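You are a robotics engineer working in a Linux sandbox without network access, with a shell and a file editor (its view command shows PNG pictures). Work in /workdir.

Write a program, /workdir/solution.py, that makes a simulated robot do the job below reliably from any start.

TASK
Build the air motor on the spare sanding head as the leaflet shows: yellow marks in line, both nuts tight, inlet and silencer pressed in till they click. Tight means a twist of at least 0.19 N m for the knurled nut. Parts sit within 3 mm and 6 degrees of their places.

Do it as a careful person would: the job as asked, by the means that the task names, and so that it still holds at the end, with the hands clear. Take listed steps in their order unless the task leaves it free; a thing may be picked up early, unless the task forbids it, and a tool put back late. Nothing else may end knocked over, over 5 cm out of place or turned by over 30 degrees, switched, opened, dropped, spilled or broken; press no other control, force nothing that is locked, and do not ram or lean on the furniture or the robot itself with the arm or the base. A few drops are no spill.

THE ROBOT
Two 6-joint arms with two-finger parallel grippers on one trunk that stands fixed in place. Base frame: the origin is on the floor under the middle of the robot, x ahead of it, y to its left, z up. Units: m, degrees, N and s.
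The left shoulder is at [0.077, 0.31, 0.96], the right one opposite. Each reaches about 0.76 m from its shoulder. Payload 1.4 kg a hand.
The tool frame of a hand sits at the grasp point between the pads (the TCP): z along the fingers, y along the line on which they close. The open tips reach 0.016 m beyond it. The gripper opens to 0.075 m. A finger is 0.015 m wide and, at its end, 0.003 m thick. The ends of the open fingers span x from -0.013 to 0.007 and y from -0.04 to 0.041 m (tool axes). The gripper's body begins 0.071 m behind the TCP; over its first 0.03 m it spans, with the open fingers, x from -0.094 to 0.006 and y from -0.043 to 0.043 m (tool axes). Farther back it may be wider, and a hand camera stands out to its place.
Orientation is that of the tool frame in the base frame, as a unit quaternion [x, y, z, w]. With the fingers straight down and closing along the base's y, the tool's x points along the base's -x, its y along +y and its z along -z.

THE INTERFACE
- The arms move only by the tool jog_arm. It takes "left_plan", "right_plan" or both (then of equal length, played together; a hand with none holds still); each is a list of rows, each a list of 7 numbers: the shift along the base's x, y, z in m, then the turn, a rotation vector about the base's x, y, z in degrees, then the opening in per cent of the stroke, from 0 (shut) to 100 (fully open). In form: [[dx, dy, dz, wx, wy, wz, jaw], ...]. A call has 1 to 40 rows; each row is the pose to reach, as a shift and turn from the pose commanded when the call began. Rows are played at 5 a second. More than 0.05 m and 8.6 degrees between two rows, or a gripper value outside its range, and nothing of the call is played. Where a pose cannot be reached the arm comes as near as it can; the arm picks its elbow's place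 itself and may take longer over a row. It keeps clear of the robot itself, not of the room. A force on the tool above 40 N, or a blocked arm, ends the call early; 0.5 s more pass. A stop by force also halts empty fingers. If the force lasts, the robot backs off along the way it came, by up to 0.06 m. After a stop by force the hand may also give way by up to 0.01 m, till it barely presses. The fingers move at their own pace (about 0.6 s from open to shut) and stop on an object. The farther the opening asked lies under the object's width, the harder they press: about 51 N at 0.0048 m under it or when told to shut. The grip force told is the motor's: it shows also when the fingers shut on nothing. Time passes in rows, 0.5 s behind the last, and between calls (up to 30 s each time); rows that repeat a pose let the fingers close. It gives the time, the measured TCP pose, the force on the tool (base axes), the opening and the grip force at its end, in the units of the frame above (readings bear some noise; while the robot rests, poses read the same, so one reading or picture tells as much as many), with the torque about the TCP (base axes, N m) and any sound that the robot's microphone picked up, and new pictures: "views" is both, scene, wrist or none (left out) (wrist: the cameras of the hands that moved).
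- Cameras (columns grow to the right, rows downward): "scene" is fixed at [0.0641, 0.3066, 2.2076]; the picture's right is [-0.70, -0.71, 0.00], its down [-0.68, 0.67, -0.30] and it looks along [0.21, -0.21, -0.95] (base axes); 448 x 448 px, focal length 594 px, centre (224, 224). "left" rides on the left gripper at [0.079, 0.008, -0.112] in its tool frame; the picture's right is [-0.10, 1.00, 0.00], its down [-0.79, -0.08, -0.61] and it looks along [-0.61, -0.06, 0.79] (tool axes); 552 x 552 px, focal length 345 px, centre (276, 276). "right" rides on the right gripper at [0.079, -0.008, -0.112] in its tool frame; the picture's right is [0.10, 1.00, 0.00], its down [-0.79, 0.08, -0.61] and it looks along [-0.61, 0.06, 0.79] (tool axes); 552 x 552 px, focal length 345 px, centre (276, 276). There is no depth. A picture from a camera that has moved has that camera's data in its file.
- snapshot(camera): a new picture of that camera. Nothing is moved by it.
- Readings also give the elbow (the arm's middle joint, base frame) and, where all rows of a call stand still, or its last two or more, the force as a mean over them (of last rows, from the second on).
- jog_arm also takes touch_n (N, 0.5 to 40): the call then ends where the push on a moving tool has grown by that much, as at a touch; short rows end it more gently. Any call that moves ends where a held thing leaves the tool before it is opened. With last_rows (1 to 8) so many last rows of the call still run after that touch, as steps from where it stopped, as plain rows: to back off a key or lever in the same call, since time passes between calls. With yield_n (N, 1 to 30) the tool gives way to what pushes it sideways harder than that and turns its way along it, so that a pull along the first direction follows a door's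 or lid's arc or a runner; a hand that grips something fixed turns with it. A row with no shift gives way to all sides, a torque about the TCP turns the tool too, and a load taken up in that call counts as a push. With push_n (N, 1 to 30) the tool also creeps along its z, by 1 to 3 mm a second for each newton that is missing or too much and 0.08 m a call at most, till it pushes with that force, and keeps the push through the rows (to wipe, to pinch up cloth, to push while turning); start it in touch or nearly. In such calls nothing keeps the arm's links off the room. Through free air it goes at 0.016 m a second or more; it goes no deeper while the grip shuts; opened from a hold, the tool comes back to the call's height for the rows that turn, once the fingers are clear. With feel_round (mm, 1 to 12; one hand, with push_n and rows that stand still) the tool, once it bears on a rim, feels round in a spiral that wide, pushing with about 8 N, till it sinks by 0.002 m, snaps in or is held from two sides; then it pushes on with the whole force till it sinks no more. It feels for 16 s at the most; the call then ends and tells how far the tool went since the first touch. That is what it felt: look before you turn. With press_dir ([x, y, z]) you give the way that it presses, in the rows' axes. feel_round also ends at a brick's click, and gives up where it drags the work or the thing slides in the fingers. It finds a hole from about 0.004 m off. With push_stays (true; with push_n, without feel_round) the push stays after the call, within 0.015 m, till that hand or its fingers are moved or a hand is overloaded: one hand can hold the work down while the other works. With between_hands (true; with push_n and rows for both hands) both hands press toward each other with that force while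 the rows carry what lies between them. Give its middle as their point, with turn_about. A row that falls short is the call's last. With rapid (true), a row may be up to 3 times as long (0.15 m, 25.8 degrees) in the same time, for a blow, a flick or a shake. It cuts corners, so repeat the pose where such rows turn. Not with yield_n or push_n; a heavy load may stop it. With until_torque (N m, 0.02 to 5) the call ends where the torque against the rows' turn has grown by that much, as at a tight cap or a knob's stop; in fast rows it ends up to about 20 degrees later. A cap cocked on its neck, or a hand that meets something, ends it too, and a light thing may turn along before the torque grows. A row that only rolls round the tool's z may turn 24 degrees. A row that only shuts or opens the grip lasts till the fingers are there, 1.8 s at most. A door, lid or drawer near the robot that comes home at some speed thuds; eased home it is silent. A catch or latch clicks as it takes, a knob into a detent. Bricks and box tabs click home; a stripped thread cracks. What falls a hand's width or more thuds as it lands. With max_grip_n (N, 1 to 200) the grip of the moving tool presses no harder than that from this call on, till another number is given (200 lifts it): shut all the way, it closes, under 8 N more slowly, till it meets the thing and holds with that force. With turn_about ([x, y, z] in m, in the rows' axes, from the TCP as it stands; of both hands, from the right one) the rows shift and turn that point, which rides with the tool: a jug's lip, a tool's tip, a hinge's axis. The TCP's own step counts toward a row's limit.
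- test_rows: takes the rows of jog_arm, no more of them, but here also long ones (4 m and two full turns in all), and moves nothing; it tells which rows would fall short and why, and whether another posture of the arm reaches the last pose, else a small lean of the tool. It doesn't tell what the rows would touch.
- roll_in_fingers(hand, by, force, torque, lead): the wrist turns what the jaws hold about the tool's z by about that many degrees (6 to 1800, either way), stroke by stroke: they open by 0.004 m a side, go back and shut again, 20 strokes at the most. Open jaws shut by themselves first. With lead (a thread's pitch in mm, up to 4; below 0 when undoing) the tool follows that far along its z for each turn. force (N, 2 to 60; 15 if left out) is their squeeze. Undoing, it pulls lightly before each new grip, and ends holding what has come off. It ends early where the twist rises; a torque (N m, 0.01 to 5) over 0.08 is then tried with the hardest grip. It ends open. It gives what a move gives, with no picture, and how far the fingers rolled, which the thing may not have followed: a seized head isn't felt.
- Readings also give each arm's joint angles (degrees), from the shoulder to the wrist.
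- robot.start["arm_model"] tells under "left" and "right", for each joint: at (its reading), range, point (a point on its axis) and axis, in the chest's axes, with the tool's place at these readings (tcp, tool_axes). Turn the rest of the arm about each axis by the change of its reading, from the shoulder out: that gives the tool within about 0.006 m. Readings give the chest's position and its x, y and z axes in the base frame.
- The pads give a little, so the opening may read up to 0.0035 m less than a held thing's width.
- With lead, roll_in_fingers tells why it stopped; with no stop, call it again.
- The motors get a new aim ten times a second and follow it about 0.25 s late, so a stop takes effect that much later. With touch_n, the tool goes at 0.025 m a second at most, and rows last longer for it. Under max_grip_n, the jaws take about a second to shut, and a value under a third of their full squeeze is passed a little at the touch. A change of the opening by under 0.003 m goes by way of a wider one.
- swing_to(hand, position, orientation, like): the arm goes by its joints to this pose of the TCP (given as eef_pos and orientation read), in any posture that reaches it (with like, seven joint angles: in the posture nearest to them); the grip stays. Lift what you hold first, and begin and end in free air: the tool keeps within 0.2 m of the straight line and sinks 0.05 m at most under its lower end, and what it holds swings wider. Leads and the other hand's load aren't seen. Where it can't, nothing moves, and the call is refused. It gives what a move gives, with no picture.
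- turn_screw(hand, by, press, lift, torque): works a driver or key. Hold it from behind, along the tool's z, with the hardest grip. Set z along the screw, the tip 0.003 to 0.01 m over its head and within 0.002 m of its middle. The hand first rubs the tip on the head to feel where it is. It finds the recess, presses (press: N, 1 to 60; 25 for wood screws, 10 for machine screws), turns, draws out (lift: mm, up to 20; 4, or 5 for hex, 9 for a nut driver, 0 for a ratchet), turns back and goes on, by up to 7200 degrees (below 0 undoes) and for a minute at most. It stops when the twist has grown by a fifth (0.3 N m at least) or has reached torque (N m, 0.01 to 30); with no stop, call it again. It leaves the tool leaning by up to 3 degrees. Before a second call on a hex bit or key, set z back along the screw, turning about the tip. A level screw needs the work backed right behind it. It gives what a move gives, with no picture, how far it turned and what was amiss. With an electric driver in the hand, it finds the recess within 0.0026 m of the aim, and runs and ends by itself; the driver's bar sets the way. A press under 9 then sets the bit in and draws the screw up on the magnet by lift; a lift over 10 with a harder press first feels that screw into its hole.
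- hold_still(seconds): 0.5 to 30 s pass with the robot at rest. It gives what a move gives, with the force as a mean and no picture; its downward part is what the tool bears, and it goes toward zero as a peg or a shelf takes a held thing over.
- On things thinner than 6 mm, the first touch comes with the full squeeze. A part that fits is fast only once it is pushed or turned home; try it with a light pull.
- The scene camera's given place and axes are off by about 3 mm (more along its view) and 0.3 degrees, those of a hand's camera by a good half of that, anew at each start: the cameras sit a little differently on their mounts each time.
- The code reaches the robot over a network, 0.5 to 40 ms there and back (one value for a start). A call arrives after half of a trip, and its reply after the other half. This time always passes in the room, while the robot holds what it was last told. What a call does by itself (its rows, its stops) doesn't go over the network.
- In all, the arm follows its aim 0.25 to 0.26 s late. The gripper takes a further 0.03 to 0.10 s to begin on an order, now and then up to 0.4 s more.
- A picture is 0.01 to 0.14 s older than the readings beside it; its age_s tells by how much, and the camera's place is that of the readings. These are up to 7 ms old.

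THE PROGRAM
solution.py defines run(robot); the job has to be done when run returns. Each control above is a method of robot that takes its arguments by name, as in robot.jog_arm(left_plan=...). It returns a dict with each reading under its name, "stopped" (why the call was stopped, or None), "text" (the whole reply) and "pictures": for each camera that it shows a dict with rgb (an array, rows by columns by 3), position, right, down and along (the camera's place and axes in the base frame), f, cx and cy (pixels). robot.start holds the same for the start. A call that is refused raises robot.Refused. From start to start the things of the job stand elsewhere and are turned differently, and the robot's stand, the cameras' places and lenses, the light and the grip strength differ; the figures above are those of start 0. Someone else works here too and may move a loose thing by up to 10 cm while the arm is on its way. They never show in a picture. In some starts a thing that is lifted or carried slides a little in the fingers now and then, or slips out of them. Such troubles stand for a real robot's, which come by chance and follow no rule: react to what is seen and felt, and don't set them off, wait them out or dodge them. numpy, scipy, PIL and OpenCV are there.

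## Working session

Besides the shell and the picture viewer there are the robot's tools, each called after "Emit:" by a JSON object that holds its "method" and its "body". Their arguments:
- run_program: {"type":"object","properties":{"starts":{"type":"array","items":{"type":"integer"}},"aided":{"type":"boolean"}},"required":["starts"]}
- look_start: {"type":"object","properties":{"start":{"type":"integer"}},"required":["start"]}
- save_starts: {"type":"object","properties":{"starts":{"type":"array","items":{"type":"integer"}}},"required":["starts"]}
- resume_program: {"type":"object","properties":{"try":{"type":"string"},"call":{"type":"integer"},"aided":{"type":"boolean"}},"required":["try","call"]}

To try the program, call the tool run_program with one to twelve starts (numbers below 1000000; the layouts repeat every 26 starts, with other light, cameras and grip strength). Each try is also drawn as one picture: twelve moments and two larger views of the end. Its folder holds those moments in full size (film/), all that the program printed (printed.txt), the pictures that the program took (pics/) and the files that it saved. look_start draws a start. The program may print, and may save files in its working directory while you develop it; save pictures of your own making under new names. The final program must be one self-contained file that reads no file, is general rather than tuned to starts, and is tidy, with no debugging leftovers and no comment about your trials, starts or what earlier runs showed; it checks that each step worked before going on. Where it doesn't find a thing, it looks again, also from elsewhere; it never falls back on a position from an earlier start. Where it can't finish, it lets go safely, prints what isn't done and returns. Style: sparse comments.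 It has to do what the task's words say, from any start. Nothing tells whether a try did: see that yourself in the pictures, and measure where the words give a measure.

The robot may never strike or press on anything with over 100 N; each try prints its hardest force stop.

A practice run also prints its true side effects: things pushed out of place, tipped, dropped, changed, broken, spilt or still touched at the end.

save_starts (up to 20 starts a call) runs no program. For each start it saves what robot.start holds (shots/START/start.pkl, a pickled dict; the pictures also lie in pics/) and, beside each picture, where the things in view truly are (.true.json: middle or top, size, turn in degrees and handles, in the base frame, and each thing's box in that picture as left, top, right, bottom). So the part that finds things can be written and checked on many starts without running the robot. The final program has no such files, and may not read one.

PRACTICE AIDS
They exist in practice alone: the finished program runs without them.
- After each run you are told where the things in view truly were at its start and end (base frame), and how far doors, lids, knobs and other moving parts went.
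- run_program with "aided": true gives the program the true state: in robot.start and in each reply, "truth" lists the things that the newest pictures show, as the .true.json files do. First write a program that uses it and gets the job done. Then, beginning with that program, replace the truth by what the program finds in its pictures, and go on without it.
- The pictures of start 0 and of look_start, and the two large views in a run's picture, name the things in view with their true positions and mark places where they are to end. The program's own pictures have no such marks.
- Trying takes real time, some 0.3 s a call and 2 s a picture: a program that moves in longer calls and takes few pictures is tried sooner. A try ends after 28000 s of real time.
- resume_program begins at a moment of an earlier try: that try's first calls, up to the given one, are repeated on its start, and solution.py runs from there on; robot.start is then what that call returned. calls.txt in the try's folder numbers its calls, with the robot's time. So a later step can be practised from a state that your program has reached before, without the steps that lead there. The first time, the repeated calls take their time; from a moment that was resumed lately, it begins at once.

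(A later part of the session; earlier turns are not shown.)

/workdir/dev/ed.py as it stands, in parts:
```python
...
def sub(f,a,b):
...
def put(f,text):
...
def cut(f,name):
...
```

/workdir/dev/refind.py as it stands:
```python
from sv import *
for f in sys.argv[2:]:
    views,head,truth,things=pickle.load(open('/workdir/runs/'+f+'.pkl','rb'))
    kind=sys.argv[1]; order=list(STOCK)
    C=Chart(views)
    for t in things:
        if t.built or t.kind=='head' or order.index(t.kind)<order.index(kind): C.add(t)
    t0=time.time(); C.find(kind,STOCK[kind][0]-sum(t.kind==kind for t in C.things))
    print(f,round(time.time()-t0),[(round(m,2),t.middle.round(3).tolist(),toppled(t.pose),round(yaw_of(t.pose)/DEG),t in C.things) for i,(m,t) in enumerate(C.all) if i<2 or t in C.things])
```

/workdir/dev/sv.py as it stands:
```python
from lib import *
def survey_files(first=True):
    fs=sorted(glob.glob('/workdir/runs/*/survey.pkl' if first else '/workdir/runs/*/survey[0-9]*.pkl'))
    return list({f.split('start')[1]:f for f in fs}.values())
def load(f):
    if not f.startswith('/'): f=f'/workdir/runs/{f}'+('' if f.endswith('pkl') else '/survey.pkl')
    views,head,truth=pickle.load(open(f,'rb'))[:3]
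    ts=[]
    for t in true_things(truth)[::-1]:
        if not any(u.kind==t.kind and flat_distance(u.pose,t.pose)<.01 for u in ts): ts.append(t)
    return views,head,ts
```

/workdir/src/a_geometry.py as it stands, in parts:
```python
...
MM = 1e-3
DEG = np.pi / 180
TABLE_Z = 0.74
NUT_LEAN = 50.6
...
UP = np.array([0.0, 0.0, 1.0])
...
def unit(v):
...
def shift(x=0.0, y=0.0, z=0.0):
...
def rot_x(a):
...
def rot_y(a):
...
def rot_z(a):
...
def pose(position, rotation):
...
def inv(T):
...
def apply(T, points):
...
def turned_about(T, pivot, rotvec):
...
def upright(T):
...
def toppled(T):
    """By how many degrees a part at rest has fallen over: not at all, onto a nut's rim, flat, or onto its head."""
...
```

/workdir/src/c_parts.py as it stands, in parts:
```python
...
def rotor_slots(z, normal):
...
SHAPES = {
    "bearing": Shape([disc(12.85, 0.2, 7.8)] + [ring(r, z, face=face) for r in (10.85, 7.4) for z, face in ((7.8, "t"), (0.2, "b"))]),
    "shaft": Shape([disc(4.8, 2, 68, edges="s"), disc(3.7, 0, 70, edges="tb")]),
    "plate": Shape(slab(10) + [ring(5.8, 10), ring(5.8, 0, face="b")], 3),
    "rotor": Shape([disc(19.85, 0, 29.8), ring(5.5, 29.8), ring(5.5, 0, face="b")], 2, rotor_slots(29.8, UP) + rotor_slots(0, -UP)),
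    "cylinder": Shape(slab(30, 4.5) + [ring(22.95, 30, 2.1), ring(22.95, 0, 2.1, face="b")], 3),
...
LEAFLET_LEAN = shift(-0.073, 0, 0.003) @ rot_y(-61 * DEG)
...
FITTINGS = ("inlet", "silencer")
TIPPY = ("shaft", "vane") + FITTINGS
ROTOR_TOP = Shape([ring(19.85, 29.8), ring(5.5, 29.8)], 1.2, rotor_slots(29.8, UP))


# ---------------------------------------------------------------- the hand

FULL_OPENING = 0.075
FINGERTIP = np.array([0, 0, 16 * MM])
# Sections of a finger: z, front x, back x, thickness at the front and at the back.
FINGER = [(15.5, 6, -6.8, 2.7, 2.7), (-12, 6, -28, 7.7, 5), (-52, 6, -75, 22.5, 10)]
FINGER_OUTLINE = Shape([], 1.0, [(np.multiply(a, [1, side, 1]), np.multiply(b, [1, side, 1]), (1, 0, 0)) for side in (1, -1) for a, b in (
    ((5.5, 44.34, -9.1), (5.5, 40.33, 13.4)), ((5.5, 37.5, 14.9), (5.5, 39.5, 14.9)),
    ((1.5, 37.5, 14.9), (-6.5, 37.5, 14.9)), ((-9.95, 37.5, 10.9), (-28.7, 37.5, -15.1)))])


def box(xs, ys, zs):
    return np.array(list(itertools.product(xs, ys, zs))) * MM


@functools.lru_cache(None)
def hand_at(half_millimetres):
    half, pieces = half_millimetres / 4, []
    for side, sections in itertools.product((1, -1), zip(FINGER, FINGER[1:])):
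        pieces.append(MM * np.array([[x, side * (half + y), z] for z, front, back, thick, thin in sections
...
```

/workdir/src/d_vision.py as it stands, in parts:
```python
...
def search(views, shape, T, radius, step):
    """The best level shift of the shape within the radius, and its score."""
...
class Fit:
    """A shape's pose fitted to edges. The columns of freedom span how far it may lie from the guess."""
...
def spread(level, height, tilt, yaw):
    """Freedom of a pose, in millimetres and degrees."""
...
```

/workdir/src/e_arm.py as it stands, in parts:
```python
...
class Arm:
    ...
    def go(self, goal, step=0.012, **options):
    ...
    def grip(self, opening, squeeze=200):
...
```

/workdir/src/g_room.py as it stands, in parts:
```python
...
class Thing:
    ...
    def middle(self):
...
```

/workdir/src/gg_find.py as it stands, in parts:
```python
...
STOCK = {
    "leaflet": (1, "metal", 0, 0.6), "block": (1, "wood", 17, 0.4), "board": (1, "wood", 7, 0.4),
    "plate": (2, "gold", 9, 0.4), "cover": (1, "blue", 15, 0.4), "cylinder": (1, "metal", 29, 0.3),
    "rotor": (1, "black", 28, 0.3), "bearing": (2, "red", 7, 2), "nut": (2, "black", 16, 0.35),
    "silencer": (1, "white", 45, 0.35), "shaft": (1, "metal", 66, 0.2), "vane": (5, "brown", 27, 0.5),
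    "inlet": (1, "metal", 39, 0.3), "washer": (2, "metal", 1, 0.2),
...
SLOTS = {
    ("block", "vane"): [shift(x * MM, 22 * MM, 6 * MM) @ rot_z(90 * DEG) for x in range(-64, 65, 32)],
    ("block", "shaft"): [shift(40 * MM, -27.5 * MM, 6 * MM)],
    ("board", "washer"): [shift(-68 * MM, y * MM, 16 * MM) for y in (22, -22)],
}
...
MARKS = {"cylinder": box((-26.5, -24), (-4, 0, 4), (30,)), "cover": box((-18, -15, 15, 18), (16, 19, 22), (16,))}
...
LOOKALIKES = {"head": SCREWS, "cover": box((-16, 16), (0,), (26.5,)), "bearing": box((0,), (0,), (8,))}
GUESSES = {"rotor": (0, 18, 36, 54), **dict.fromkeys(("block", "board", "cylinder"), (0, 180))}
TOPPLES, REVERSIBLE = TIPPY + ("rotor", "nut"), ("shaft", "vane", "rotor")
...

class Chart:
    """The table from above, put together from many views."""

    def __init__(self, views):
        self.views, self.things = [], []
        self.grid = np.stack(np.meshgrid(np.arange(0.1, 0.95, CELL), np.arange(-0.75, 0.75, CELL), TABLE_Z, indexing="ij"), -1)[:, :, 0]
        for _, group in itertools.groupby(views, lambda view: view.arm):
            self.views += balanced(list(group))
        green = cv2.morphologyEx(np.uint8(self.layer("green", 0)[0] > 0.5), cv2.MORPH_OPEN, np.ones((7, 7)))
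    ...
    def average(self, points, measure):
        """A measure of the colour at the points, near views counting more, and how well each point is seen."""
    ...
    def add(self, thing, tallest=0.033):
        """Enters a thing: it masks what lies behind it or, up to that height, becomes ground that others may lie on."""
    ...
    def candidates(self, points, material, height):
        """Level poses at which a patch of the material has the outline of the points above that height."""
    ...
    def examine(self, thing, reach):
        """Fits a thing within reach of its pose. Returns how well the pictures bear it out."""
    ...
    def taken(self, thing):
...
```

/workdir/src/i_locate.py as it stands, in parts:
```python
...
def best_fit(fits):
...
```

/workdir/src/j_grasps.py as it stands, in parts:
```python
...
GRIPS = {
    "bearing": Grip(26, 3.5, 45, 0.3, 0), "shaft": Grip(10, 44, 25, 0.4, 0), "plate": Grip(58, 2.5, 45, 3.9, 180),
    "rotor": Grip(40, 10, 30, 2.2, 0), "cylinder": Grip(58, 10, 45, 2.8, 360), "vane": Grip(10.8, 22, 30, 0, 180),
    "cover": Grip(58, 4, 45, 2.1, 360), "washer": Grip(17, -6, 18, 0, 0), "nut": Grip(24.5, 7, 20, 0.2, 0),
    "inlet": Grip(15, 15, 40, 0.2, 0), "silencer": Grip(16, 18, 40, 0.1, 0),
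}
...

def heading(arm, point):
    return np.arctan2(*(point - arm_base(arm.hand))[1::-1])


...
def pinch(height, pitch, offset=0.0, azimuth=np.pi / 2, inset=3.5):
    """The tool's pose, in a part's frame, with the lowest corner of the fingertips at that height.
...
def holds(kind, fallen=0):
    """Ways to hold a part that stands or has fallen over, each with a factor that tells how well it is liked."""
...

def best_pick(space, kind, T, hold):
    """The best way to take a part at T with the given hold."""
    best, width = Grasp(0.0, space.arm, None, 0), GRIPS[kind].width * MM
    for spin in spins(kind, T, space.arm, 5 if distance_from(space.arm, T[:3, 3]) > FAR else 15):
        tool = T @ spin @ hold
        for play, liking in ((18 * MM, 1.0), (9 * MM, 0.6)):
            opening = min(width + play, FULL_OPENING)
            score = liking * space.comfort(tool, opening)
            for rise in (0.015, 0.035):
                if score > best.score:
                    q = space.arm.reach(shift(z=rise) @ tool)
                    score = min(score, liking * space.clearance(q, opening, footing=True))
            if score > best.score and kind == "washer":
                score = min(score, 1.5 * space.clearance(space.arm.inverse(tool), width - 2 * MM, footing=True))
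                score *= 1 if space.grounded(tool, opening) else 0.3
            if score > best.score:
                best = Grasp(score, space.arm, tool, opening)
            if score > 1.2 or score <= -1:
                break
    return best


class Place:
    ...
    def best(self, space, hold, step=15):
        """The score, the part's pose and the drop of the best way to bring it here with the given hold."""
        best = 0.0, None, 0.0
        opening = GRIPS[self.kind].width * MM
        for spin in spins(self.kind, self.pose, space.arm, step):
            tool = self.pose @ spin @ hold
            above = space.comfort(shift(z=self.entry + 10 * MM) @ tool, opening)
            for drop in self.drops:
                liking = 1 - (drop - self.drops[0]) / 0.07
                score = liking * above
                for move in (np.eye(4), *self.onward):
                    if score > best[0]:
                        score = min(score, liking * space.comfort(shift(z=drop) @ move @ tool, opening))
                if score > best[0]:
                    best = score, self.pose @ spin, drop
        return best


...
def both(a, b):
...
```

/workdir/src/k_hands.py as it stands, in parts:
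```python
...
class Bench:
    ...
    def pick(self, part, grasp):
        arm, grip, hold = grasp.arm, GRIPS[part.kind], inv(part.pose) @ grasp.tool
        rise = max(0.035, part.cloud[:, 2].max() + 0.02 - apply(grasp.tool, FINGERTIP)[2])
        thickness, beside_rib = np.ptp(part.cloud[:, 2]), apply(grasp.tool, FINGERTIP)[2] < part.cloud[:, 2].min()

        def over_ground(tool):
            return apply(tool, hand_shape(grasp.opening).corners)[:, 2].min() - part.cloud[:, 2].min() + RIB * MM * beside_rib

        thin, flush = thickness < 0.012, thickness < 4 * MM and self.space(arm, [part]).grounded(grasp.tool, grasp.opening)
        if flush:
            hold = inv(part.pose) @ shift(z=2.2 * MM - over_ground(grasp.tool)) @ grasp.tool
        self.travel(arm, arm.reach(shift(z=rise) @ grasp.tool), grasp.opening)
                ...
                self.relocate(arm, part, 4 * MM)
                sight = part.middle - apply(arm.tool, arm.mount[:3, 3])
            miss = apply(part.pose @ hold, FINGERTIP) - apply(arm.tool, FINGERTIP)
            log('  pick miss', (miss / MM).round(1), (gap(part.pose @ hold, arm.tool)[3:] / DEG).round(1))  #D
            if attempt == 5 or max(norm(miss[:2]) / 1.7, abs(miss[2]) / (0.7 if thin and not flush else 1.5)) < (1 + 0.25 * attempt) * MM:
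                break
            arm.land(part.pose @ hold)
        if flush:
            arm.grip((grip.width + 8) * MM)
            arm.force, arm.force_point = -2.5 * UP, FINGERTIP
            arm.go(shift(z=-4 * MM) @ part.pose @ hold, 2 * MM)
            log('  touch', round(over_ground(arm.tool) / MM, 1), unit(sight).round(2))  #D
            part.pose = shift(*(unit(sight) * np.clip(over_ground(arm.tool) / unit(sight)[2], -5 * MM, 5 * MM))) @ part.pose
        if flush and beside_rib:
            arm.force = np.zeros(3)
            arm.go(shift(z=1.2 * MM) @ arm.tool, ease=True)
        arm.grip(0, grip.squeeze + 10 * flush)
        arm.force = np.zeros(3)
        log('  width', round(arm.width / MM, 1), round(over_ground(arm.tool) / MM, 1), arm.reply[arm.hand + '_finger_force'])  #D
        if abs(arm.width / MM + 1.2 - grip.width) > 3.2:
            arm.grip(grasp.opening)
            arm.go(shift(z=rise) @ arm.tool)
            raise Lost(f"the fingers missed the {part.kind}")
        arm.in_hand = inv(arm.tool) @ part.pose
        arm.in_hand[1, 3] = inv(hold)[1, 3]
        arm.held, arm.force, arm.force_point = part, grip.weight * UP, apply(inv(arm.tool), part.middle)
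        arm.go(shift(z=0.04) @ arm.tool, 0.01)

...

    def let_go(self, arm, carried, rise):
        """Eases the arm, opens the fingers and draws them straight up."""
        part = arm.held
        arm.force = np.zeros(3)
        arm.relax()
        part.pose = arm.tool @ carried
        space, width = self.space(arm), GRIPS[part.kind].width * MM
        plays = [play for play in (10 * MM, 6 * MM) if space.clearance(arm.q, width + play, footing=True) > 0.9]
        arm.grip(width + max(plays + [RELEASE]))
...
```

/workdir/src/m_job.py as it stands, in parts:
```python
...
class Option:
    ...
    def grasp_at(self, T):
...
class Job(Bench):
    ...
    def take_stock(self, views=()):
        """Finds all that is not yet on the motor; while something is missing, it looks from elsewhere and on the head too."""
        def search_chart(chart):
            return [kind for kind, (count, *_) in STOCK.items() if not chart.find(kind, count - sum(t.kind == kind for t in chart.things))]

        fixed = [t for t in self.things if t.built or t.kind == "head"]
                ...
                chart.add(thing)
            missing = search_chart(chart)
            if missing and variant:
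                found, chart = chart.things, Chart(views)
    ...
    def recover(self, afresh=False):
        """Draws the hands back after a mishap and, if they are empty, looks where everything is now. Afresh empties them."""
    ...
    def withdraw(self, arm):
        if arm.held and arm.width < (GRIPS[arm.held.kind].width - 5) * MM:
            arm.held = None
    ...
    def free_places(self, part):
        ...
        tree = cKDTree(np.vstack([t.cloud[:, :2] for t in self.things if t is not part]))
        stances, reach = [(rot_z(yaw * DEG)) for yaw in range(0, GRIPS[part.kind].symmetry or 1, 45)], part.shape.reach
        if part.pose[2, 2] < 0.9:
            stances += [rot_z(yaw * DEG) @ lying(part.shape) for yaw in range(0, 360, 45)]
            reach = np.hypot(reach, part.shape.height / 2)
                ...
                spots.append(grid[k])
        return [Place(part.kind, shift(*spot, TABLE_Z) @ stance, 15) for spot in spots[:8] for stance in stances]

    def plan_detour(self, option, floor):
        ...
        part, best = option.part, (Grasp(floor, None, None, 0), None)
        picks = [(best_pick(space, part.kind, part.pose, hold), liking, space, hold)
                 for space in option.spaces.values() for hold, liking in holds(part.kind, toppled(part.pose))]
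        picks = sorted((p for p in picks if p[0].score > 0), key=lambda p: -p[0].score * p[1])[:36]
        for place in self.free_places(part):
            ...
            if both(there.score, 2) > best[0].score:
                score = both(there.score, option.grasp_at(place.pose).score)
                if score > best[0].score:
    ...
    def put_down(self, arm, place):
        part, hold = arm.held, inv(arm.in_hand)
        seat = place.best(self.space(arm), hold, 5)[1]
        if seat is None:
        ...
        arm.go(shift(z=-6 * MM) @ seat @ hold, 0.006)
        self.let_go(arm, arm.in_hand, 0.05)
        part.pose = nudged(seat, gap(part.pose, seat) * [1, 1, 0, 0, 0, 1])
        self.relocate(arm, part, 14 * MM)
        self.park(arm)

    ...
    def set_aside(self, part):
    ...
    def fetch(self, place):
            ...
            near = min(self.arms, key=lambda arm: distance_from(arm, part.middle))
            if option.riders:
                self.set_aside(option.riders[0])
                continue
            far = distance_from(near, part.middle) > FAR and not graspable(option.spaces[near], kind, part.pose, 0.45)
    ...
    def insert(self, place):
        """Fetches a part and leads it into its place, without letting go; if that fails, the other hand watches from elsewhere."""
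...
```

View /workdir/view/a.png

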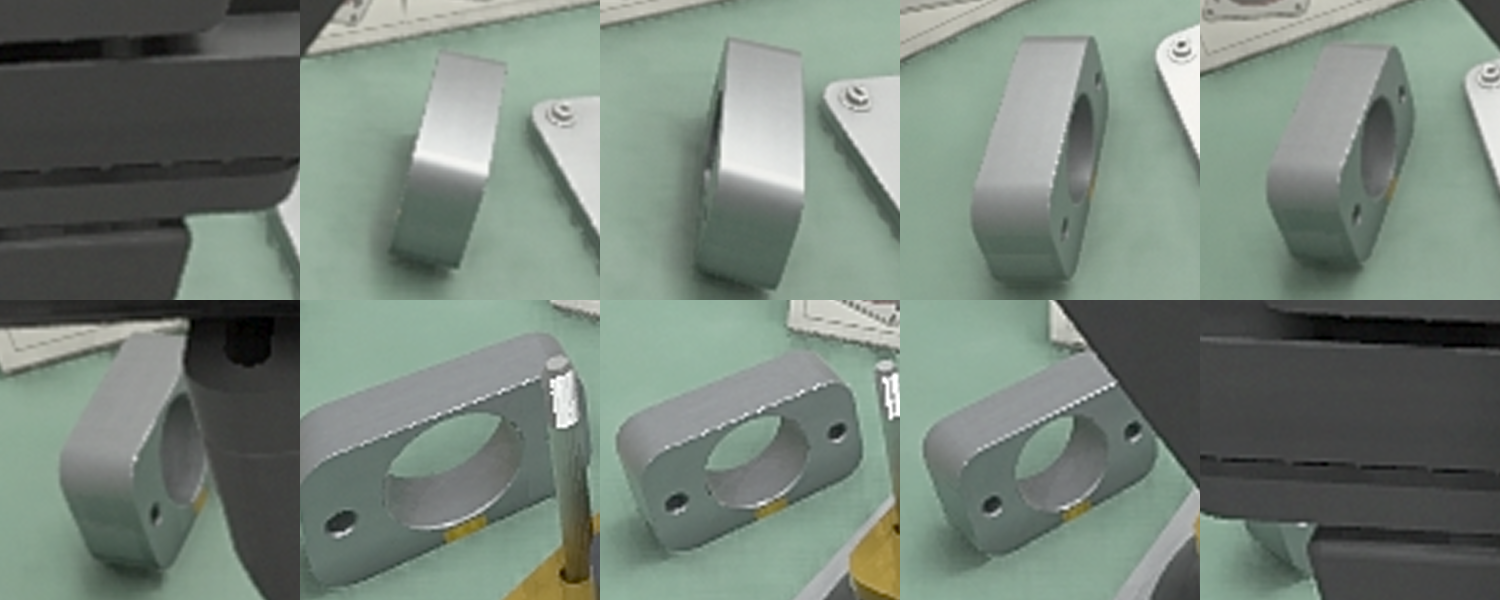

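```bash
cd /workdir; cat src/g_room.py; grep -n "def fit_resting" -A22 src/i_locate.py; sed -n 85,125p src/a_geometry.py; cat dev/ed.py
```

```text
# ---------------------------------------------------------------- keeping clear of things

# Balls round the hand's motor and camera, and coarser ones round its fingers: x, y, z and radius in the tool frame.
HAND_BALLS = np.array([[-44, 0, -115, 32], [-44, 0, -142, 32], [-44, 0, -170, 36], [15, 0, -135, 16], [45, 4, -135, 16],
                       [87, 8, -123, 31]]) * MM
FINGER_BALLS = np.array([[-3, 2, 4, 15], [-18, 8, -28, 28], [-20, 10, -70, 36], [-68, 10, -68, 36]]) * MM
# The beam that carries the arms, with the margin that the robot keeps from it: front, half width, bottom and top.
BEAM = 0.168, 0.445, 0.77, 0.882


class Thing:
    def __init__(self, kind, T, shape=None, built=False):
        self.kind, self.pose, self.shape, self.built = kind, T, shape or SHAPES[kind], built

    @property
    def middle(self):
        return apply(self.pose, self.shape.height / 2 * UP)

    @property
    def cloud(self):
        return apply(self.pose, self.shape.cloud)

    @property
    def guard(self):
        """The cloud, made wider for a fitting that stands free, as a touch would tip it over."""
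        wide = 1.6 if self.kind in FITTINGS and not self.built and not toppled(self.pose) else 1
        return apply(self.pose, self.shape.cloud * [wide, wide, 1])


def arm_balls(arm, q):
    """The tool's pose, and the centres and radii of balls that cover the arm from the palm back."""
    points, axes, T = chain(arm.hand, q)
    _, shoulder, elbow, wrist, knuckle, _ = points
    centres = np.vstack([apply(T, HAND_BALLS[:, :3] * [1, SIDE[arm.hand], 1]), knuckle + 0.03 * axes[4], knuckle + 0.062 * axes[4],
                         wrist + 0.05 * axes[4], wrist + np.outer([0, 0.2, 0.4, 0.6, 0.8, 1], elbow - wrist), (elbow + shoulder) / 2])
    return arm.base @ T, apply(arm.base, centres), np.r_[HAND_BALLS[:, 3], 0.036, 0.04, 0.03, np.full(7, 0.045)]


def finger_balls(T, opening):
    centres = FINGER_BALLS[:, :3] + [0, opening / 2, 0]
    return apply(T, np.vstack([centres, centres * [1, -1, 1]])), np.tile(FINGER_BALLS[:, 3], 2)


def room_from_beam(T, hand):
    x, y, z = apply(T, np.vstack([hand.corners, HAND_BALLS[:, :3]])).T
    outside = np.column_stack([x - BEAM[0], np.abs(y) - BEAM[1], np.maximum(BEAM[2] - z, z - BEAM[3])])
    radii = np.r_[np.zeros(len(hand.corners)), np.minimum(HAND_BALLS[:, 3], 0.022)]
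    return (norm(np.maximum(outside, 0)) + np.minimum(outside.max(1), 0) - radii).min()


class Space:
    """What one arm must keep clear of. Clearances are ratios: 1 is just enough for comfort, 0 is a touch."""

    def __init__(self, arm, things, walls, other_postures):
        self.arm, self.walls, other = arm, walls, arm.other
        self.cloud = np.vstack([thing.guard for thing in things])
        self.tree = cKDTree(self.cloud, balanced_tree=False)
        self.focus, self.nearby = np.zeros(3), None
        self.other_centres, self.other_radii = np.zeros((1, 3)), np.zeros(1)
        for q in other_postures:
            T, centres, radii = arm_balls(other, q)
            fingers, finger_radii = finger_balls(T, max(other.opening, other.width))
            self.other_centres = np.vstack([self.other_centres, centres, fingers])
            self.other_radii = np.r_[self.other_radii, np.r_[radii, finger_radii] + arm.berth]

    def near(self, point):
        if norm(point - self.focus) > 0.03:
            self.focus, self.nearby = point, self.cloud[self.tree.query_ball_point(point, 0.19)]
        return self.nearby

    def clearance(self, q, opening, footing=False):
        """With footing, what lies lower than the fingertips may be as close to them as it likes."""
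        T, centres, radii = arm_balls(self.arm, q)
        hand = hand_shape(opening)
        corners = apply(T, hand.corners)
        room = min((centres[:, 2] - radii).min(), corners[hand.corners[:, 2] < 0, 2].min() + 4 * MM) - TABLE_Z
        if room < 0:
            return room / (9 * MM)
        room = min(room, (self.tree.query(centres, distance_upper_bound=0.09)[0] - radii).min())
        fingers, finger_radii = finger_balls(T, opening)
        own = np.vstack([centres[:8], fingers])
        room = min(room, norm(own[:, None] - [arm_base(self.arm.hand), centres[-1]]).min() - 0.1)
        if own[:, 0].min() < 0.27:
            room = min(room, room_from_beam(forward(self.arm.hand, q - self.arm.offset), hand))
        centres, radii = np.vstack([centres, fingers]), np.r_[radii, finger_radii]
        room = min(room, (centres[:, :2] @ self.walls[:, :2].T + self.walls[:, 2] - radii[:, None]).min(),
                   (norm(centres[:, None] - self.other_centres) - radii[:, None] - self.other_radii).min() - 18 * MM)
        ratio = min(room / (9 * MM), 4.0)
        if ratio < 0:
            return ratio
        points = self.near(T[:3, 3])
        local = (points - T[:3, 3]) @ T[:3, :3]
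        close = (np.abs(local - [-0.044, 0, -0.042]) < [0.07, 0.045 + max(opening / 2, 0.02), 0.08]).all(1)
        if footing:
            close &= (points[:, 2] > corners[hand.corners[:, 2] > 0, 2].min() - 0.2 * MM) | (local[:, 2] < -0.02)
        local = local[close]
        if len(local):
            ratio = min(ratio, (hand.distance(local) / (1.2 * MM + 0.035 * norm(local - FINGERTIP))).min())
        return ratio

    def comfort(self, T, opening):
        """How good a tool pose is for working in, by reach and clearance; 0 or less is impossible."""
        q = self.arm.inverse(T)
        margin = self.arm.margin(q) / DEG
        if margin < 0:
            return -1.0
        clear = self.clearance(q, opening, footing=True)
        steady = np.interp(q[2] / DEG, (35, 50, 62, 75), (0.45, 0.62, 0.88, 1))
        sight = apply(T, np.linspace(0.7 * FINGERTIP, self.arm.mount[:3, 3], 20)[3:-2])
        steady *= np.interp(self.tree.query(sight, distance_upper_bound=0.012)[0].min(), (4 * MM, 9 * MM), (0.7, 1))
        return steady * min(clear, 0.7 + margin / 6, 2.0) * (1 - 0.15 * np.exp(-margin / 12) - 0.1 * np.exp(-max(clear, 0) / 2))

    def grounded(self, T, opening):
        """Whether a fingertip is close over something that it can feel for."""
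        corners = hand_shape(opening).corners
        tips = apply(T, corners[corners[:, 2] > 0])
        return min(tips[:, 2].min() - TABLE_Z, self.tree.query(tips)[0].min()) < 6.5 * MM

    def passage(self, q, opening):
        """The clearance on the move, which takes in the fingertips and what they hold."""
        T = self.arm.forward(q)
        points = apply(T, FINGERTIP + np.outer([-0.5, 0.5], [0, opening, 0]))
        if self.arm.held:
            points = np.vstack([points, apply(T @ self.arm.in_hand, self.arm.held.shape.cloud[::7])])
        room = min(self.tree.query(points, distance_upper_bound=0.04)[0].min(), points[:, 2].min() - TABLE_Z)
        return min(room / (9 * MM), self.clearance(q, opening))

    def route(self, start, goal, opening, leeway):
        """Postures that lead from start to goal, lifted as far as needed; leeway is the clearance that may be given up."""
        def raised(q, by):
            return self.arm.reach(shift(z=by) @ self.arm.forward(q)) if by > 0 else q

        def free(q):
            tip = self.arm.forward(q)[:3, 3]
            need = min(2.5 - given_up, *(0.7 * min(c, 2.5) - 0.3 - given_up / 3 + norm((tip - end) / [0.02, 0.02, 0.08]) for c, end in ends))
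            return self.passage(q, opening) >= need

        def passable(a, b):
            return all(map(free, self.arm.joint_path(a, b, 0.012)))

        ends = [(self.passage(q, opening), self.arm.forward(q)[:3, 3]) for q in (start, goal)]
        heights = np.array([end[2] for _, end in ends])
        for given_up in np.arange(0, leeway + 0.1, 0.75):
            for level in (0, heights.max(), heights.max() + 0.04, max(heights.max() + 0.06, 0.97)):
                stops = [start, raised(start, level - heights[0]), raised(goal, level - heights[1]), goal] if level else [start, goal]
                if all(map(passable, stops, stops[1:])):
                    return stops
            stops = self.wander(start, goal, free)
            for k, stop in enumerate(stops):
                del stops[k + 1:next((n for n in range(len(stops) - 1, k + 1, -1) if passable(stop, stops[n])), 0)]
            if stops:
                return stops
        raise Failure(f"no free way for the {self.arm.hand} arm")

    def wander(self, start, goal, free):
        """Grows two trees of postures, from start and goal, till they meet. Returns the way through them, if any."""
        arm, chance = self.arm, np.random.default_rng(0)
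        trees, corners = ([[start]], [[goal]]), np.array([start, goal, posture(arm, *REST)])
        for round_ in range(300):
            aim = chance.dirichlet((0.6, 0.6, 0.4)) @ corners + chance.normal([0, -10, 0, 0, 0, 0], [10, 12, 16, 20, 15, 20]) * DEG
            aim, branches = np.clip(aim, np.maximum(arm.low, corners.min(0) - [1, 1, 0.1, 1, 1, 1]), arm.high), {}
            for side in (round_ % 2, 1 - round_ % 2):
                branch = min(trees[side], key=lambda b: norm((b[-1] - aim) * [4, 4, 3, 2, 1.5, 1]))
                steps = arm.joint_path(branch[-1], aim, 0.012)
                taken = list(itertools.takewhile(free, steps))
                branches[side] = branch + (taken[-1:] if len(taken) == len(steps) else taken[-3:-2])
                trees[side].append(branches[side])
                aim = branches[side][-1]
            if len(taken) == len(steps):
                return branches[0] + branches[1][-2::-1]
        return []


def screens(view, subject, things):
    """The shapes and poses of the things that may hide the subject in a view."""
    eye = view.camera[:3, 3]
    line = eye + np.linspace(0.1, 1, 20)[:, None] * (subject.middle - eye)
    return [(t.shape, t.pose) for t in things if t is not subject and t.kind != "leaflet"
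            and norm(line - t.middle).min() < t.shape.reach + t.shape.height / 2 + subject.shape.reach + 0.02]
7:def fit_resting(views, part, radius, in_holder=False):
8-    """A part that rests near its last known pose, on the table or in a holder whose pose is known."""
9-    wide, angular = radius > 8 * MM, part.kind not in ROUND or toppled(part.pose) % 180 > 0
10-    if in_holder:
11-        start = search(views, part.shape, part.pose, 4 * MM, 0.4 * MM)[0]
12-        return best_fit(Fit(views, part.shape, part.pose, spread(1.5, 0.2, 2, 4 * angular), start=T) for T in (start, part.pose))
13-    found = [search(views, part.shape, nudged(part.pose, [0, 0, z * MM, 0, 0, a * DEG]), radius, max(0.5 * MM, radius / 16))
14-             for z in ((-4, 0, 4) if wide else (0,)) for a in ((-4, 0, 4) if wide and angular else (0,))]
15-    starts = [T for T, _ in sorted(found, key=lambda f: -f[1])[:3]] + [part.pose]
16-    freedom = spread(radius / MM / 2, 2.5 if wide else 1.5, 0.5, 4 * angular)
17-    return best_fit(Fit(views, part.shape, part.pose, freedom, (4, 3, 2, 1.5), start) for start in starts)
18-
19-
20-def fit_held(views, shape, own, in_hand, loose):
21-    """A part between the fingers of the hand that took the own view; if loose, it may have slid and swung in them."""
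22-    guess, R = own.tool @ in_hand, own.tool[:3, :3]
23-    lever = guess[:3, 3] - apply(own.tool, FINGERTIP * 0.8)
24-    axes = np.block([[R * MM, np.cross(R.T, lever).T * DEG], [np.zeros((3, 3)), R * DEG]])
25-    flat = shape.height < 3 * MM
26-    if flat:
27-        axes[:3] = np.hstack([rot_z(yaw_of(own.tool @ rot_z(np.pi / 2)) + np.pi / 2)[:3, :3] * [1.5, 1, 0.6] * MM, np.zeros((3, 3))])
28-    if flat or not loose:
29-        fit = Fit(views, shape, guess, axes * [0.8, 0.5, 0.8, 1, 2, 1], (3, 2, 1.5))

def turned_about(T, pivot, rotvec):
    R = turn(rotvec)
    return pose(pivot + R @ (T[:3, 3] - pivot), R @ T[:3, :3])


def gap(A, B):
    """The shift and turn, in base axes, that lead from pose B to pose A."""
    return np.r_[A[:3, 3] - B[:3, 3], Rotation.from_matrix(A[:3, :3] @ B[:3, :3].T).as_rotvec()]


def yaw_of(T):
    return np.arctan2(T[1, 0], T[0, 0])


def upright(T):
    return shift(*T[:3, 3]) @ rot_z(yaw_of(T))


def tilt_of(T):
    return np.arccos(np.clip(T[2, 2], -1, 1))


def toppled(T):
    """By how many degrees a part at rest has fallen over: not at all, onto a nut's rim, flat, or onto its head."""
    return min((0, NUT_LEAN, 90, 180), key=lambda angle: abs(angle * DEG - tilt_of(T)))


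def flat_distance(A, B):
    return norm(A[:2, 3] - B[:2, 3])


# ---------------------------------------------------------------- kinematics

UPPER_ARM, FOREARM, WRIST_LINK = 0.264, np.hypot(0.06, 0.245), 0.074
ELBOW_BEND = np.arctan2(0.06, 0.245)
TCP_OFFSET = np.array([0.044, 0.0, 0.1663])
DOWN = rot_y(np.pi)
COMMAND_LOW = np.array([-105, -40, 24, -87, -86, -117]) * DEG
COMMAND_HIGH = np.array([103, 116, 163, 86, 85, 116]) * DEG
JOINT_LOW = np.array([-100, -35, 32, -82, -82, -113]) * DEG
import re
def sub(f,a,b):
    f='/workdir/'+(f if '/' in f else __import__('glob').glob(f'/workdir/src/{f}_*')[0][9:]); s=open(f).read(); assert s.count(a)==1,(f,s.count(a),a); open(f,'w').write(s.replace(a,b))
def put(f,text):
    "replaces the def/class whose header begins text (same indent), or appends it"
    f=__import__('glob').glob(f'/workdir/src/{f}_*')[0]; s=open(f).read(); text=text.strip('\n')+'\n'
    ind,kind,name=re.match(r'( *)(def|class) (\w+)',text).groups()
    ms=list(re.finditer(rf'^{ind}{kind} {name}\b.*\n(?:\n*{ind} +.*\n)*',s,re.M)); assert len(ms)<2,name
    s=s[:ms[0].start()]+text+s[ms[0].end():] if ms else s.rstrip('\n')+('\n\n' if ind else '\n\n\n')+text
    open(f,'w').write(s)
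def cut(f,name):
    f=__import__('glob').glob(f'/workdir/src/{f}_*')[0]; s=open(f).read()
    m=re.search(rf'\n*^( *)(?:def|class) {name}\b.*\n(?:\n*\1 +.*\n)*',s,re.M); open(f,'w').write(s[:m.start()]+'\n'+s[m.end():])
```

```bash
cd /workdir/dev; python3 - <<'E'
from sv import *
M={'cylinder':[],'cover':[]}
for f in sorted(glob.glob('/workdir/runs/03[579]*/survey*.pkl')):
    try: things=pickle.load(open(f,'rb'))[3]
    except Exception as e: continue
    for t in things:
        if t.kind in M and not t.built and hasattr(t,'mark'): M[t.kind].append((round(t.mark,2),round(t.merit,2),f[14:-4].replace('_start','/').replace('survey','')))
for k in M: print(k,len(M[k]),sorted(M[k])[:8],np.median([m[0] for m in M[k]]),sorted(m[1] for m in M[k])[:8])
E
```

```text
cylinder 63 [(np.float64(0.39), np.float64(1.06), '035/66/68'), (np.float64(0.43), np.float64(1.01), '039/118/68'), (np.float64(0.43), np.float64(1.06), '035/66/152'), (np.float64(0.46), np.float64(1.03), '039/118/118'), (np.float64(0.51), np.float64(1.02), '039/118/253'), (np.float64(0.64), np.float64(1.01), '035/48/68'), (np.float64(0.65), np.float64(0.99), '035/66/245'), (np.float64(0.66), np.float64(1.01), '039/126/68')] 0.97 [np.float64(0.81), np.float64(0.95), np.float64(0.96), np.float64(0.98), np.float64(0.99), np.float64(0.99), np.float64(1.01), np.float64(1.01)]
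cover 131 [(np.float64(0.26), np.float64(1.1), '035/77/68'), (np.float64(0.34), np.float64(1.08), '035/80/68'), (np.float64(0.34), np.float64(1.12), '035/80/297'), (np.float64(0.34), np.float64(1.12), '037/87/68'), (np.float64(0.34), np.float64(1.16), '037/87/141'), (np.float64(0.35), np.float64(1.11), '037/106/68'), (np.float64(0.36), np.float64(1.17), '037/106/412'), (np.float64(0.38), np.float64(1.12), '039/132/68')] 0.51 [np.float64(0.95), np.float64(0.97), np.float64(0.99), np.float64(0.99), np.float64(0.99), np.float64(1.0), np.float64(1.0), np.float64(1.01)]
```

```bash
cd /workdir/dev; cp -r ../src /tmp/src_039; grep -n "class Fit" -A48 ../src/d_vision.py; grep -n "^def search" -A14 ../src/d_vision.py; grep -n "^def spread" -A4 ../src/*.py; sed -n 1,6p ../src/i_locate.py; sed -n 45,84p ../src/a_geometry.py | grep -v '^$'
```

```text
145:class Fit:
146-    """A shape's pose fitted to edges. The columns of freedom span how far it may lie from the guess."""
147-
148-    def __init__(self, views, shape, guess, freedom, reaches=(4, 3, 2, 1.5), start=None, marks=None):
149-        self.pose = guess if start is None else start
150-        x = np.linalg.lstsq(freedom, gap(self.pose, guess), rcond=None)[0]
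151-        self.support, self.count, information = 0.0, 0, np.eye(len(x))
152-        for reach in reaches:
153-            J, error, trust = self.measure(views, shape, reach, marks)
154-            self.count = len(error)
155-            if self.count < 6:
156-                break
157-            J, step = J @ freedom, np.zeros(len(x))
158-            for scale in (reach / 2, reach / 3, reach / 4):
159-                weight = trust / (1 + ((error - J @ step) / scale) ** 2) ** 1.5
160-                information = J.T @ (weight[:, None] * J) + np.eye(len(x))
161-                step = np.linalg.solve(information, J.T @ (weight * error) - x)
162-            x = x + step
163-            self.pose = nudged(guess, freedom @ x)
164-            self.support = np.mean(np.minimum(2 * trust, 1) * (np.abs(error - J @ step) < 0.9))
165-        self.covariance = freedom @ np.linalg.inv(information) @ freedom.T
166-        self.surprise = norm(x)
167-        self.merit = (self.support - 0.4) * self.count - 0.3 * self.surprise ** 2
168-        axis = apply(self.pose, np.outer(np.linspace(0.05, 0.95, 12), shape.height * UP))
169-        for view in views if shape.tint is not None else ():
170-            self.merit += (2 * redness(sample(view.tones, view.project(axis[None]))[0]) - 1) @ view.shows(axis, shape)
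171-
172-    def measure(self, views, shape, reach, marks):
173-        rows, pivot = [np.zeros((0, 8))], self.pose[:3, 3]
174-        for view in views:
175-            local, pixels, normals = view.edges(shape, self.pose)
176-            if len(local):
177-                J = np.einsum("ni,nij->nj", normals, pixel_jacobian(view, apply(self.pose, local), pivot))
178-                rows.append(np.column_stack([J, *view.find_edges(pixels, normals, reach, shape.tint)]))
179-        if marks:
180-            points = apply(self.pose, [point for point, _ in marks])
181-            error = np.array([pixel for _, pixel in marks]) - views[0].project(points)
182-            J = pixel_jacobian(views[0], points, pivot).reshape(-1, 6)
183-            rows.append(np.column_stack([J, error.ravel(), np.full(len(J), 40.0)]))
184-        rows = np.vstack(rows)
185-        return rows[:, :6], rows[:, 6], rows[:, 7]
186-
187-
188-def spread(level, height, tilt, yaw):
189-    """Freedom of a pose, in millimetres and degrees."""
190-    return np.diag([level * MM, level * MM, height * MM, tilt * DEG, tilt * DEG, yaw * DEG]) + 1e-9 * np.eye(6)
128:def search(views, shape, T, radius, step):
129-    """The best level shift of the shape within the radius, and its score."""
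130-    ticks = np.arange(-int(radius / step), int(radius / step) + 1) * step
131-    moves = np.array([(x, y, 0, 0) for x in ticks for y in ticks if np.hypot(x, y) <= radius])
132-    scores = edge_scores(views, shape, T, moves)
133-    best = np.argmax(scores * (1 - 0.1 * (norm(moves) / radius) ** 2))
134-    return shift(*moves[best, :3]) @ T, scores[best]
135-
136-
137-def pixel_jacobian(view, points, pivot):
138-    """How the points' pixels move when they shift and turn about the pivot."""
139-    R = view.camera[:3, :3]
140-    local = (points - view.camera[:3, 3]) @ R
141-    slopes = view.focal / local[:, 2, None, None] * (R.T[:2] - (local[:, :2] / local[:, 2:])[:, :, None] * R.T[2])
142-    return np.concatenate([slopes, np.cross((points - pivot)[:, None], slopes)], axis=2)
../src/d_vision.py:188:def spread(level, height, tilt, yaw):
../src/d_vision.py-189-    """Freedom of a pose, in millimetres and degrees."""
../src/d_vision.py-190-    return np.diag([level * MM, level * MM, height * MM, tilt * DEG, tilt * DEG, yaw * DEG]) + 1e-9 * np.eye(6)
# ---------------------------------------------------------------- placing known things in pictures

def best_fit(fits):
    return max(fits, key=lambda fit: fit.merit)


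    T[:3, 3] = x, y, z
    return T
def rot_x(a):
    c, s = np.cos(a), np.sin(a)
    return np.array([[1, 0, 0, 0], [0, c, -s, 0], [0, s, c, 0], [0, 0, 0, 1.0]])
def rot_y(a):
    c, s = np.cos(a), np.sin(a)
    return np.array([[c, 0, s, 0], [0, 1, 0, 0], [-s, 0, c, 0], [0, 0, 0, 1.0]])
def rot_z(a):
    c, s = np.cos(a), np.sin(a)
    return np.array([[c, -s, 0, 0], [s, c, 0, 0], [0, 0, 1, 0], [0, 0, 0, 1.0]])
def pose(position, rotation):
    T = shift(*position)
    T[:3, :3] = rotation
    return T
def inv(T):
    return pose(-T[:3, :3].T @ T[:3, 3], T[:3, :3].T)
def apply(T, points):
    return np.asarray(points) @ T[:3, :3].T + T[:3, 3]
def turn(rotvec):
    return cv2.Rodrigues(np.asarray(rotvec, float))[0]
def nudged(T, d):
    return pose(T[:3, 3] + d[:3], turn(d[3:]) @ T[:3, :3])
```

```bash
cd /workdir/dev; cat > /tmp/e1.py <<'E'
import sys; sys.path.insert(0,'/workdir/dev')
from ed import *
sub('c','''TIPPY = ("shaft", "vane") + FITTINGS
''','''TIPPY = ("shaft", "vane") + FITTINGS
THICKNESS = {"bearing": 8, "plate": 10, "cylinder": 30, "cover": 26.5, "vane": 3}
''')
sub('c','''rotor_slots(29.8, UP))

''','''rotor_slots(29.8, UP))


def resting(shape, turned):
    """The pose in which a shape that is turned so touches the ground, its middle over the origin."""
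    T = pose((0, 0, 0), turned[:3, :3]) @ shift(z=-shape.height / 2)
    return shift(z=-apply(T, shape.cloud)[:, 2].min()) @ T


def lying(shape, angle=90):
    return resting(shape, rot_x(angle * DEG))


def on_edge(kind, T):
    return kind in THICKNESS and abs(T[2, 0]) > 0.6


def awry(part):
    """Whether a flat part stands on its edge or lies on its back."""
    return on_edge(part.kind, part.pose) or part.kind in THICKNESS and toppled(part.pose) == 180

''')
cut('gg','lying'); cut('gg','orient')
put('gg','''
    def find(self, kind, count, any_stance):
        """Adds the likeliest things of a kind. Returns whether there are so many."""
        self.all = []  #D
        for merit, thing in sorted(self.possible(kind, count, any_stance), key=lambda find: -find[0]) if count else ():
            self.all.append((merit, thing)); thing.merit = merit  #D
            if merit > 0.66 and count and not self.taken(thing):
                if kind in REVERSIBLE and thing.pose[:2, 2] @ (thing.pose[:2, 3] - [0, np.copysign(0.2, thing.pose[1, 3])]) < -MM:
                    thing.pose = thing.pose @ shift(z=thing.shape.height) @ rot_y(np.pi)
                self.add(thing)
                count -= 1
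        return not count

    def mark_shown(self, thing):
        """How plainly, from 0 to 1, a part shows its mark where its pose has it."""
        if toppled(thing.pose) == 180:
            return 0.6
        here, opposite = (self.average(apply(thing.pose @ rot_z(a), MARKS[thing.kind]), lambda logs: logs[:, 0] - logs[:, 2])[0].mean()
                          for a in (0, np.pi))
        thing.mark = here - opposite  #D
        return np.interp(here - opposite, (0.03, 0.22, 0.6), (0, 0.9, 1))
''')
put('gg','''
    def possible(self, kind, count, any_stance):
        """Things of a kind that may be there, each with its merit."""
        shape, (_, material, _, weight) = SHAPES[kind], STOCK[kind]
        for holder in self.things:
            for slot in SLOTS.get((holder.kind, kind), ()):
                thing = Thing(kind, holder.pose @ slot)
                if not self.taken(thing):
                    merit = self.examine(thing, 1.5 * MM)
                    thing.why += (-1,)  #D
                    count -= int(merit > 0.45)
                    yield merit + 0.25, thing
        materials = [material] + ["dim"] * (kind in ("inlet", "shaft"))
        for (stance, level, yaws), material in itertools.product(stances(kind, any_stance) * (count > 0), materials):
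            found = self.candidates(apply(stance, shape.cloud), material, level)
            free = ((response, place) for response, place in found if not self.taken(Thing(kind, place @ stance)))
            for (response, place), yaw in itertools.product(itertools.islice(free, count + (3 if shape.reach > 0.01 else 6)), yaws):
                thing = Thing(kind, place @ rot_z(yaw * DEG) @ stance)
                merit = self.examine(thing, 6 * MM + 0.05 * shape.reach + shape.height * (toppled(stance) % 180) / 900)
                thing.why += (response,)  #D
                if kind in MARKS:
                    merit -= 0.45 * (1 - self.mark_shown(thing))
                yield merit + min(weight * response, 0.35), thing
''')
sub('gg','''class Chart:''','''def stances(kind, any_stance):
    """How a thing may rest: each stance with the height at which it is looked for and the turns to try (degrees)."""
    shape = SHAPES[kind]
    found = [(LEAFLET_LEAN if kind == "leaflet" else np.eye(4), STOCK[kind][2] * MM, GUESSES.get(kind, (0,)))]
    if kind in TOPPLES:
        found.append((lying(shape), 0.8 * lying(shape)[2, 3], (0, 180)))
    if kind == "nut":
        found += [(lying(shape, NUT_LEAN), 0.012, range(0, 360, 36)), (lying(shape, 180), 0.012, (0,))]
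    if kind == "vane" or kind in THICKNESS and any_stance:
        edgewise = [resting(shape, rot_y(angle * DEG)) for angle in (90, -90)[:1 + (kind in MARKS)]]
        found += [(stance, 1.8 * stance[2, 3], (0, 180)) for stance in edgewise]
    if kind in MARKS and any_stance:
        found.append((lying(shape, 180), shape.height - MM, (0, 180)))
    return found


class Chart:''')
sub('gg','("block", "board", "cylinder"), (0, 180)','("block", "board", "cylinder", "cover"), (0, 180)')
sub('m','''        def search_chart(chart):
            return [kind for kind, (count, *_) in STOCK.items() if not chart.find(kind, count - sum(t.kind == kind for t in chart.things))]
''','''        def search_chart(chart, any_stance):
            return [kind for kind, (count, *_) in STOCK.items()
                    if not chart.find(kind, count - sum(t.kind == kind for t in chart.things), any_stance)]
''')
sub('m','''            missing = search_chart(chart)
            if''','''            missing = search_chart(chart, False)
            if''')
sub('m','''                missing = search_chart(chart)
''','''                missing = search_chart(chart, True)
''')
sub('j','''def heading(arm''','''def grip_width(kind, T):
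    return MM * (THICKNESS[kind] if on_edge(kind, T) else GRIPS[kind].width)


def heading(arm''')
sub('j','''None, 0), GRIPS[kind].width * MM''','''None, 0), grip_width(kind, T)''')
sub('j','''opening = GRIPS[self.kind].width * MM''','''opening = grip_width(self.kind, self.pose)''')
sub('j','''def best_pick(''','''def righting(part):
    """Holds on a part that lies awry, and ways to turn it so far that it drops onto its underside when let go."""
    if on_edge(part.kind, part.pose):
        across = part.pose[:3, 1 if part.kind == "vane" else 2]
        leans, height = [40 * unit(np.cross(across, UP))], max(GRIPS[part.kind].width / 2 - 18, -1.5)
    else:
        across = part.pose[:3, 0]
        leans, height = [108 * across, -108 * across], -2
    level = inv(part.pose) @ shift(*part.middle) @ rot_z(np.arctan2(across[1], across[0]))
    return ([(level @ pinch(height * MM, pitch * DEG, 0, azimuth * DEG), 1.0) for pitch in range(-40, 51, 10) for azimuth in (90, -90)],
            [turned_about(part.pose, part.middle, lean * DEG) for lean in leans])


def best_pick(''')
sub('k','''        arm, grip, hold = grasp.arm, GRIPS[part.kind], inv(part.pose) @ grasp.tool
''','''        arm, grip, hold = grasp.arm, GRIPS[part.kind], inv(part.pose) @ grasp.tool
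        width = grip_width(part.kind, part.pose)
''')
sub('k','arm.grip((grip.width + 8) * MM)','arm.grip(width + 8 * MM)')
sub('k','if abs(arm.width / MM + 1.2 - grip.width) > 3.2:','if abs(arm.width + 1.2 * MM - width) > min(3.2 * MM, 0.4 * width):')
sub('k','''    def let_go(self, arm, carried, rise):
        """Eases the arm, opens the fingers and draws them straight up."""
        part = arm.held
''','''    def let_go(self, arm, carried, rise):
        """Eases the arm, opens the fingers and draws them straight up. A part that leans gets room to fall."""
        part = arm.held
        widest = 0.8 * GRIPS[part.kind].width * MM if awry(part) else 10 * MM
''')
sub('k','''self.space(arm), GRIPS[part.kind].width * MM
        plays = [play for play in (10 * MM, 6 * MM)''','''self.space(arm), grip_width(part.kind, part.pose)
        plays = [play for play in (min(widest, FULL_OPENING - width), 6 * MM)''')
sub('m','arm.width < (GRIPS[arm.held.kind].width - 5) * MM','arm.width < grip_width(arm.held.kind, arm.held.pose) - 5 * MM')
sub('m','''        stances, reach = [(rot_z(yaw * DEG)) for yaw in range(0, GRIPS[part.kind].symmetry or 1, 45)], part.shape.reach
        if part.pose[2, 2] < 0.9:
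            stances += [rot_z''','''        poses, reach = [rot_z(yaw * DEG) for yaw in range(0, GRIPS[part.kind].symmetry or 1, 45)], part.shape.reach
        if awry(part):
            poses = [rot_z(yaw * DEG) @ resting(part.shape, turned) for turned in righting(part)[1] for yaw in range(0, 360, 30)]
            reach *= 1.3
        elif part.pose[2, 2] < 0.85:
            poses += [rot_z''')
sub('m','''shift(*spot, TABLE_Z) @ stance, 15) for spot in spots[:8] for stance in stances]''','''shift(*spot, TABLE_Z) @ T, 15) for spot in spots[:8] for T in poses]''')
sub('m','''        picks = [(best_pick(space, part.kind, part.pose, hold), liking, space, hold)
                 for space in option.spaces.values() for hold, liking in holds(part.kind, toppled(part.pose))]
''','''        choice = righting(part)[0] if awry(part) else holds(part.kind, toppled(part.pose))
        picks = [(best_pick(space, part.kind, part.pose, hold), liking, space, hold)
                 for space in option.spaces.values() for hold, liking in choice]
''')
sub('m','score = both(there.score, option.grasp_at(place.pose).score)','score = both(there.score, 2 if awry(part) else option.grasp_at(place.pose).score)')
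sub('m','''        part, hold = arm.held, inv(arm.in_hand)
        seat = place''','''        part, hold, drops = arm.held, inv(arm.in_hand), awry(arm.held)
        seat = place''')
sub('m','''        self.let_go(arm, arm.in_hand, 0.05)
''','''        self.let_go(arm, arm.in_hand, 0.05)
        if drops:
            return self.recover()
''')
sub('m','''            if option.riders:
                self.set_aside(option.riders[0])
''','''            if option.riders or awry(part):
                self.set_aside((option.riders + [part])[0])
''')
sub('i','''    return best_fit(Fit(views, part.shape, part.pose, freedom, (4, 3, 2, 1.5), start) for start in starts)

''','''    fit = best_fit(Fit(views, part.shape, part.pose, freedom, (4, 3, 2, 1.5), start) for start in starts)
    if wide and fit.support < 0.62 and part.kind in ("bearing", "plate", "cylinder", "cover") and not awry(part):
        leaning = fit_leaning(views, part, radius)
        return leaning if leaning.support > max(fit.support + 0.12, 0.6) else fit
    return fit


def fit_leaning(views, part, radius):
    """A flat part that has come to lie with one side up on something else."""
    fits, level = [], upright(part.pose)
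    for tilt, way in itertools.product((7, 15, 24), np.arange(8) * np.pi / 4):
        turned = turned_about(level, level[:3, 3], tilt * DEG * rot_z(way)[:3, 0])
        guess = search(views, part.shape, shift(*part.middle[:2], TABLE_Z) @ resting(part.shape, turned), radius, radius / 12)[0]
        fits.append(Fit(views, part.shape, guess, spread(4, 3, 6, 4), (6, 4, 3, 2, 1.5)))
    return best_fit(fits)

''')
E
python3 /tmp/e1.py; sed -i 's/C.find(kind,STOCK\[kind\]\[0\]-sum(t.kind==kind for t in C.things))/C.find(kind,STOCK[kind][0]-sum(t.kind==kind for t in C.things),not os.environ.get("USUAL"))/' refind.py; grep -n "\.find(" *.py | cut -c1-150; BG=1 python3 refind.py cylinder 039_start126/survey394 039_start126/survey295 035_start66/survey68;  python3 refind.py vane 039_start124/survey388 039_start124/survey489; ls ../runs/039_start123/survey* ../runs/032_start60/survey*; cat dry.py
```

```text
det.py:11:    for k in STOCK: C.find(k,STOCK[k][0]); A+=C.all
lofty.py:10:        if not C.find(k,c-sum(t.kind==k for t in C.things)): miss.append(k)
refind.py:8:    t0=time.time(); C.find(kind,STOCK[kind][0]-sum(t.kind==kind for t in C.things),not os.environ.get("USUAL"))
t.py:9:    C.find(kind,2-sum(t.kind==kind for t in C.things)); o=[]
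039_start126/survey394 12 [(np.float64(0.95), [0.584, 0.16, 0.769], 90, 34, True), (np.float64(0.5), [0.583, 0.16, 0.769], 90, -100, False)]
039_start126/survey295 10 [(np.float64(1.12), [0.57, 0.222, 0.755], 0, 90, True), (np.float64(0.94), [0.57, 0.222, 0.755], 180, 90, False)]
035_start66/survey68 10 [(np.float64(1.04), [0.799, 0.344, 0.755], 0, -179, True), (np.float64(0.89), [0.799, 0.344, 0.755], 180, -179, False)]
039_start124/survey388 5 [(np.float64(1.0), [0.58, 0.303, 0.763], 90, 82, True), (np.float64(0.98), [0.58, 0.303, 0.763], 90, -83, False)]
039_start124/survey489 4 [(np.float64(0.91), [0.588, 0.301, 0.763], 90, 98, True), (np.float64(0.9), [0.588, 0.301, 0.763], 90, 89, False)]
../runs/032_start60/survey196.pkl
../runs/032_start60/survey230.pkl
../runs/032_start60/survey264.pkl
../runs/032_start60/survey342.pkl
../runs/032_start60/survey68.pkl
../runs/039_start123/survey373.pkl
../runs/039_start123/survey68.pkl
../runs/039_start123/survey780.pkl
from lib import *
class Stop(Exception): pass
def put_arm(arm,q):
    arm.force=arm.force*0; arm.reading=q-arm.error(q); arm.reading=q-arm.error(arm.reading+arm.offset); arm.command=arm.reading+arm.bias(q); arm.width=arm.opening if not arm.held else arm.width
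def _rt(s,arm,stops): put_arm(arm,stops[-1])
Bench.run_through=_rt
def _stop(*a,**k): raise Stop
Arm.view=_stop; Arm.play=_stop
def state(run,n): return pickle.load(open(f'/workdir/runs/{run}/st{n}.pkl','rb'))[0]
def why(sp,q,opening):
    T,c,r=arm_balls(sp.arm,q); hand=hand_shape(opening); f,fr=finger_balls(T,opening); own=np.vstack([c[:8],f]); C,R=np.vstack([c,f]),np.r_[r,fr]
    d=dict(table=(c[:,2]-r).min()-TABLE_Z,things=(sp.tree.query(c)[0]-r).min(),own=norm(own[:,None]-[arm_base(sp.arm.hand),c[-1]]).min()-.1,beam=room_from_beam(forward(sp.arm.hand,q-sp.arm.offset),hand),
      wall=(C[:,:2]@sp.walls[:,:2].T+sp.walls[:,2]-R[:,None]).min(),other=(norm(C[:,None]-sp.other_centres)-R[:,None]-sp.other_radii).min()-.018,hand=hand.distance(apply(inv(T),sp.cloud)).min())
    k=min(d,key=d.get); return f'{k}{d[k]/MM:.0f}'
```

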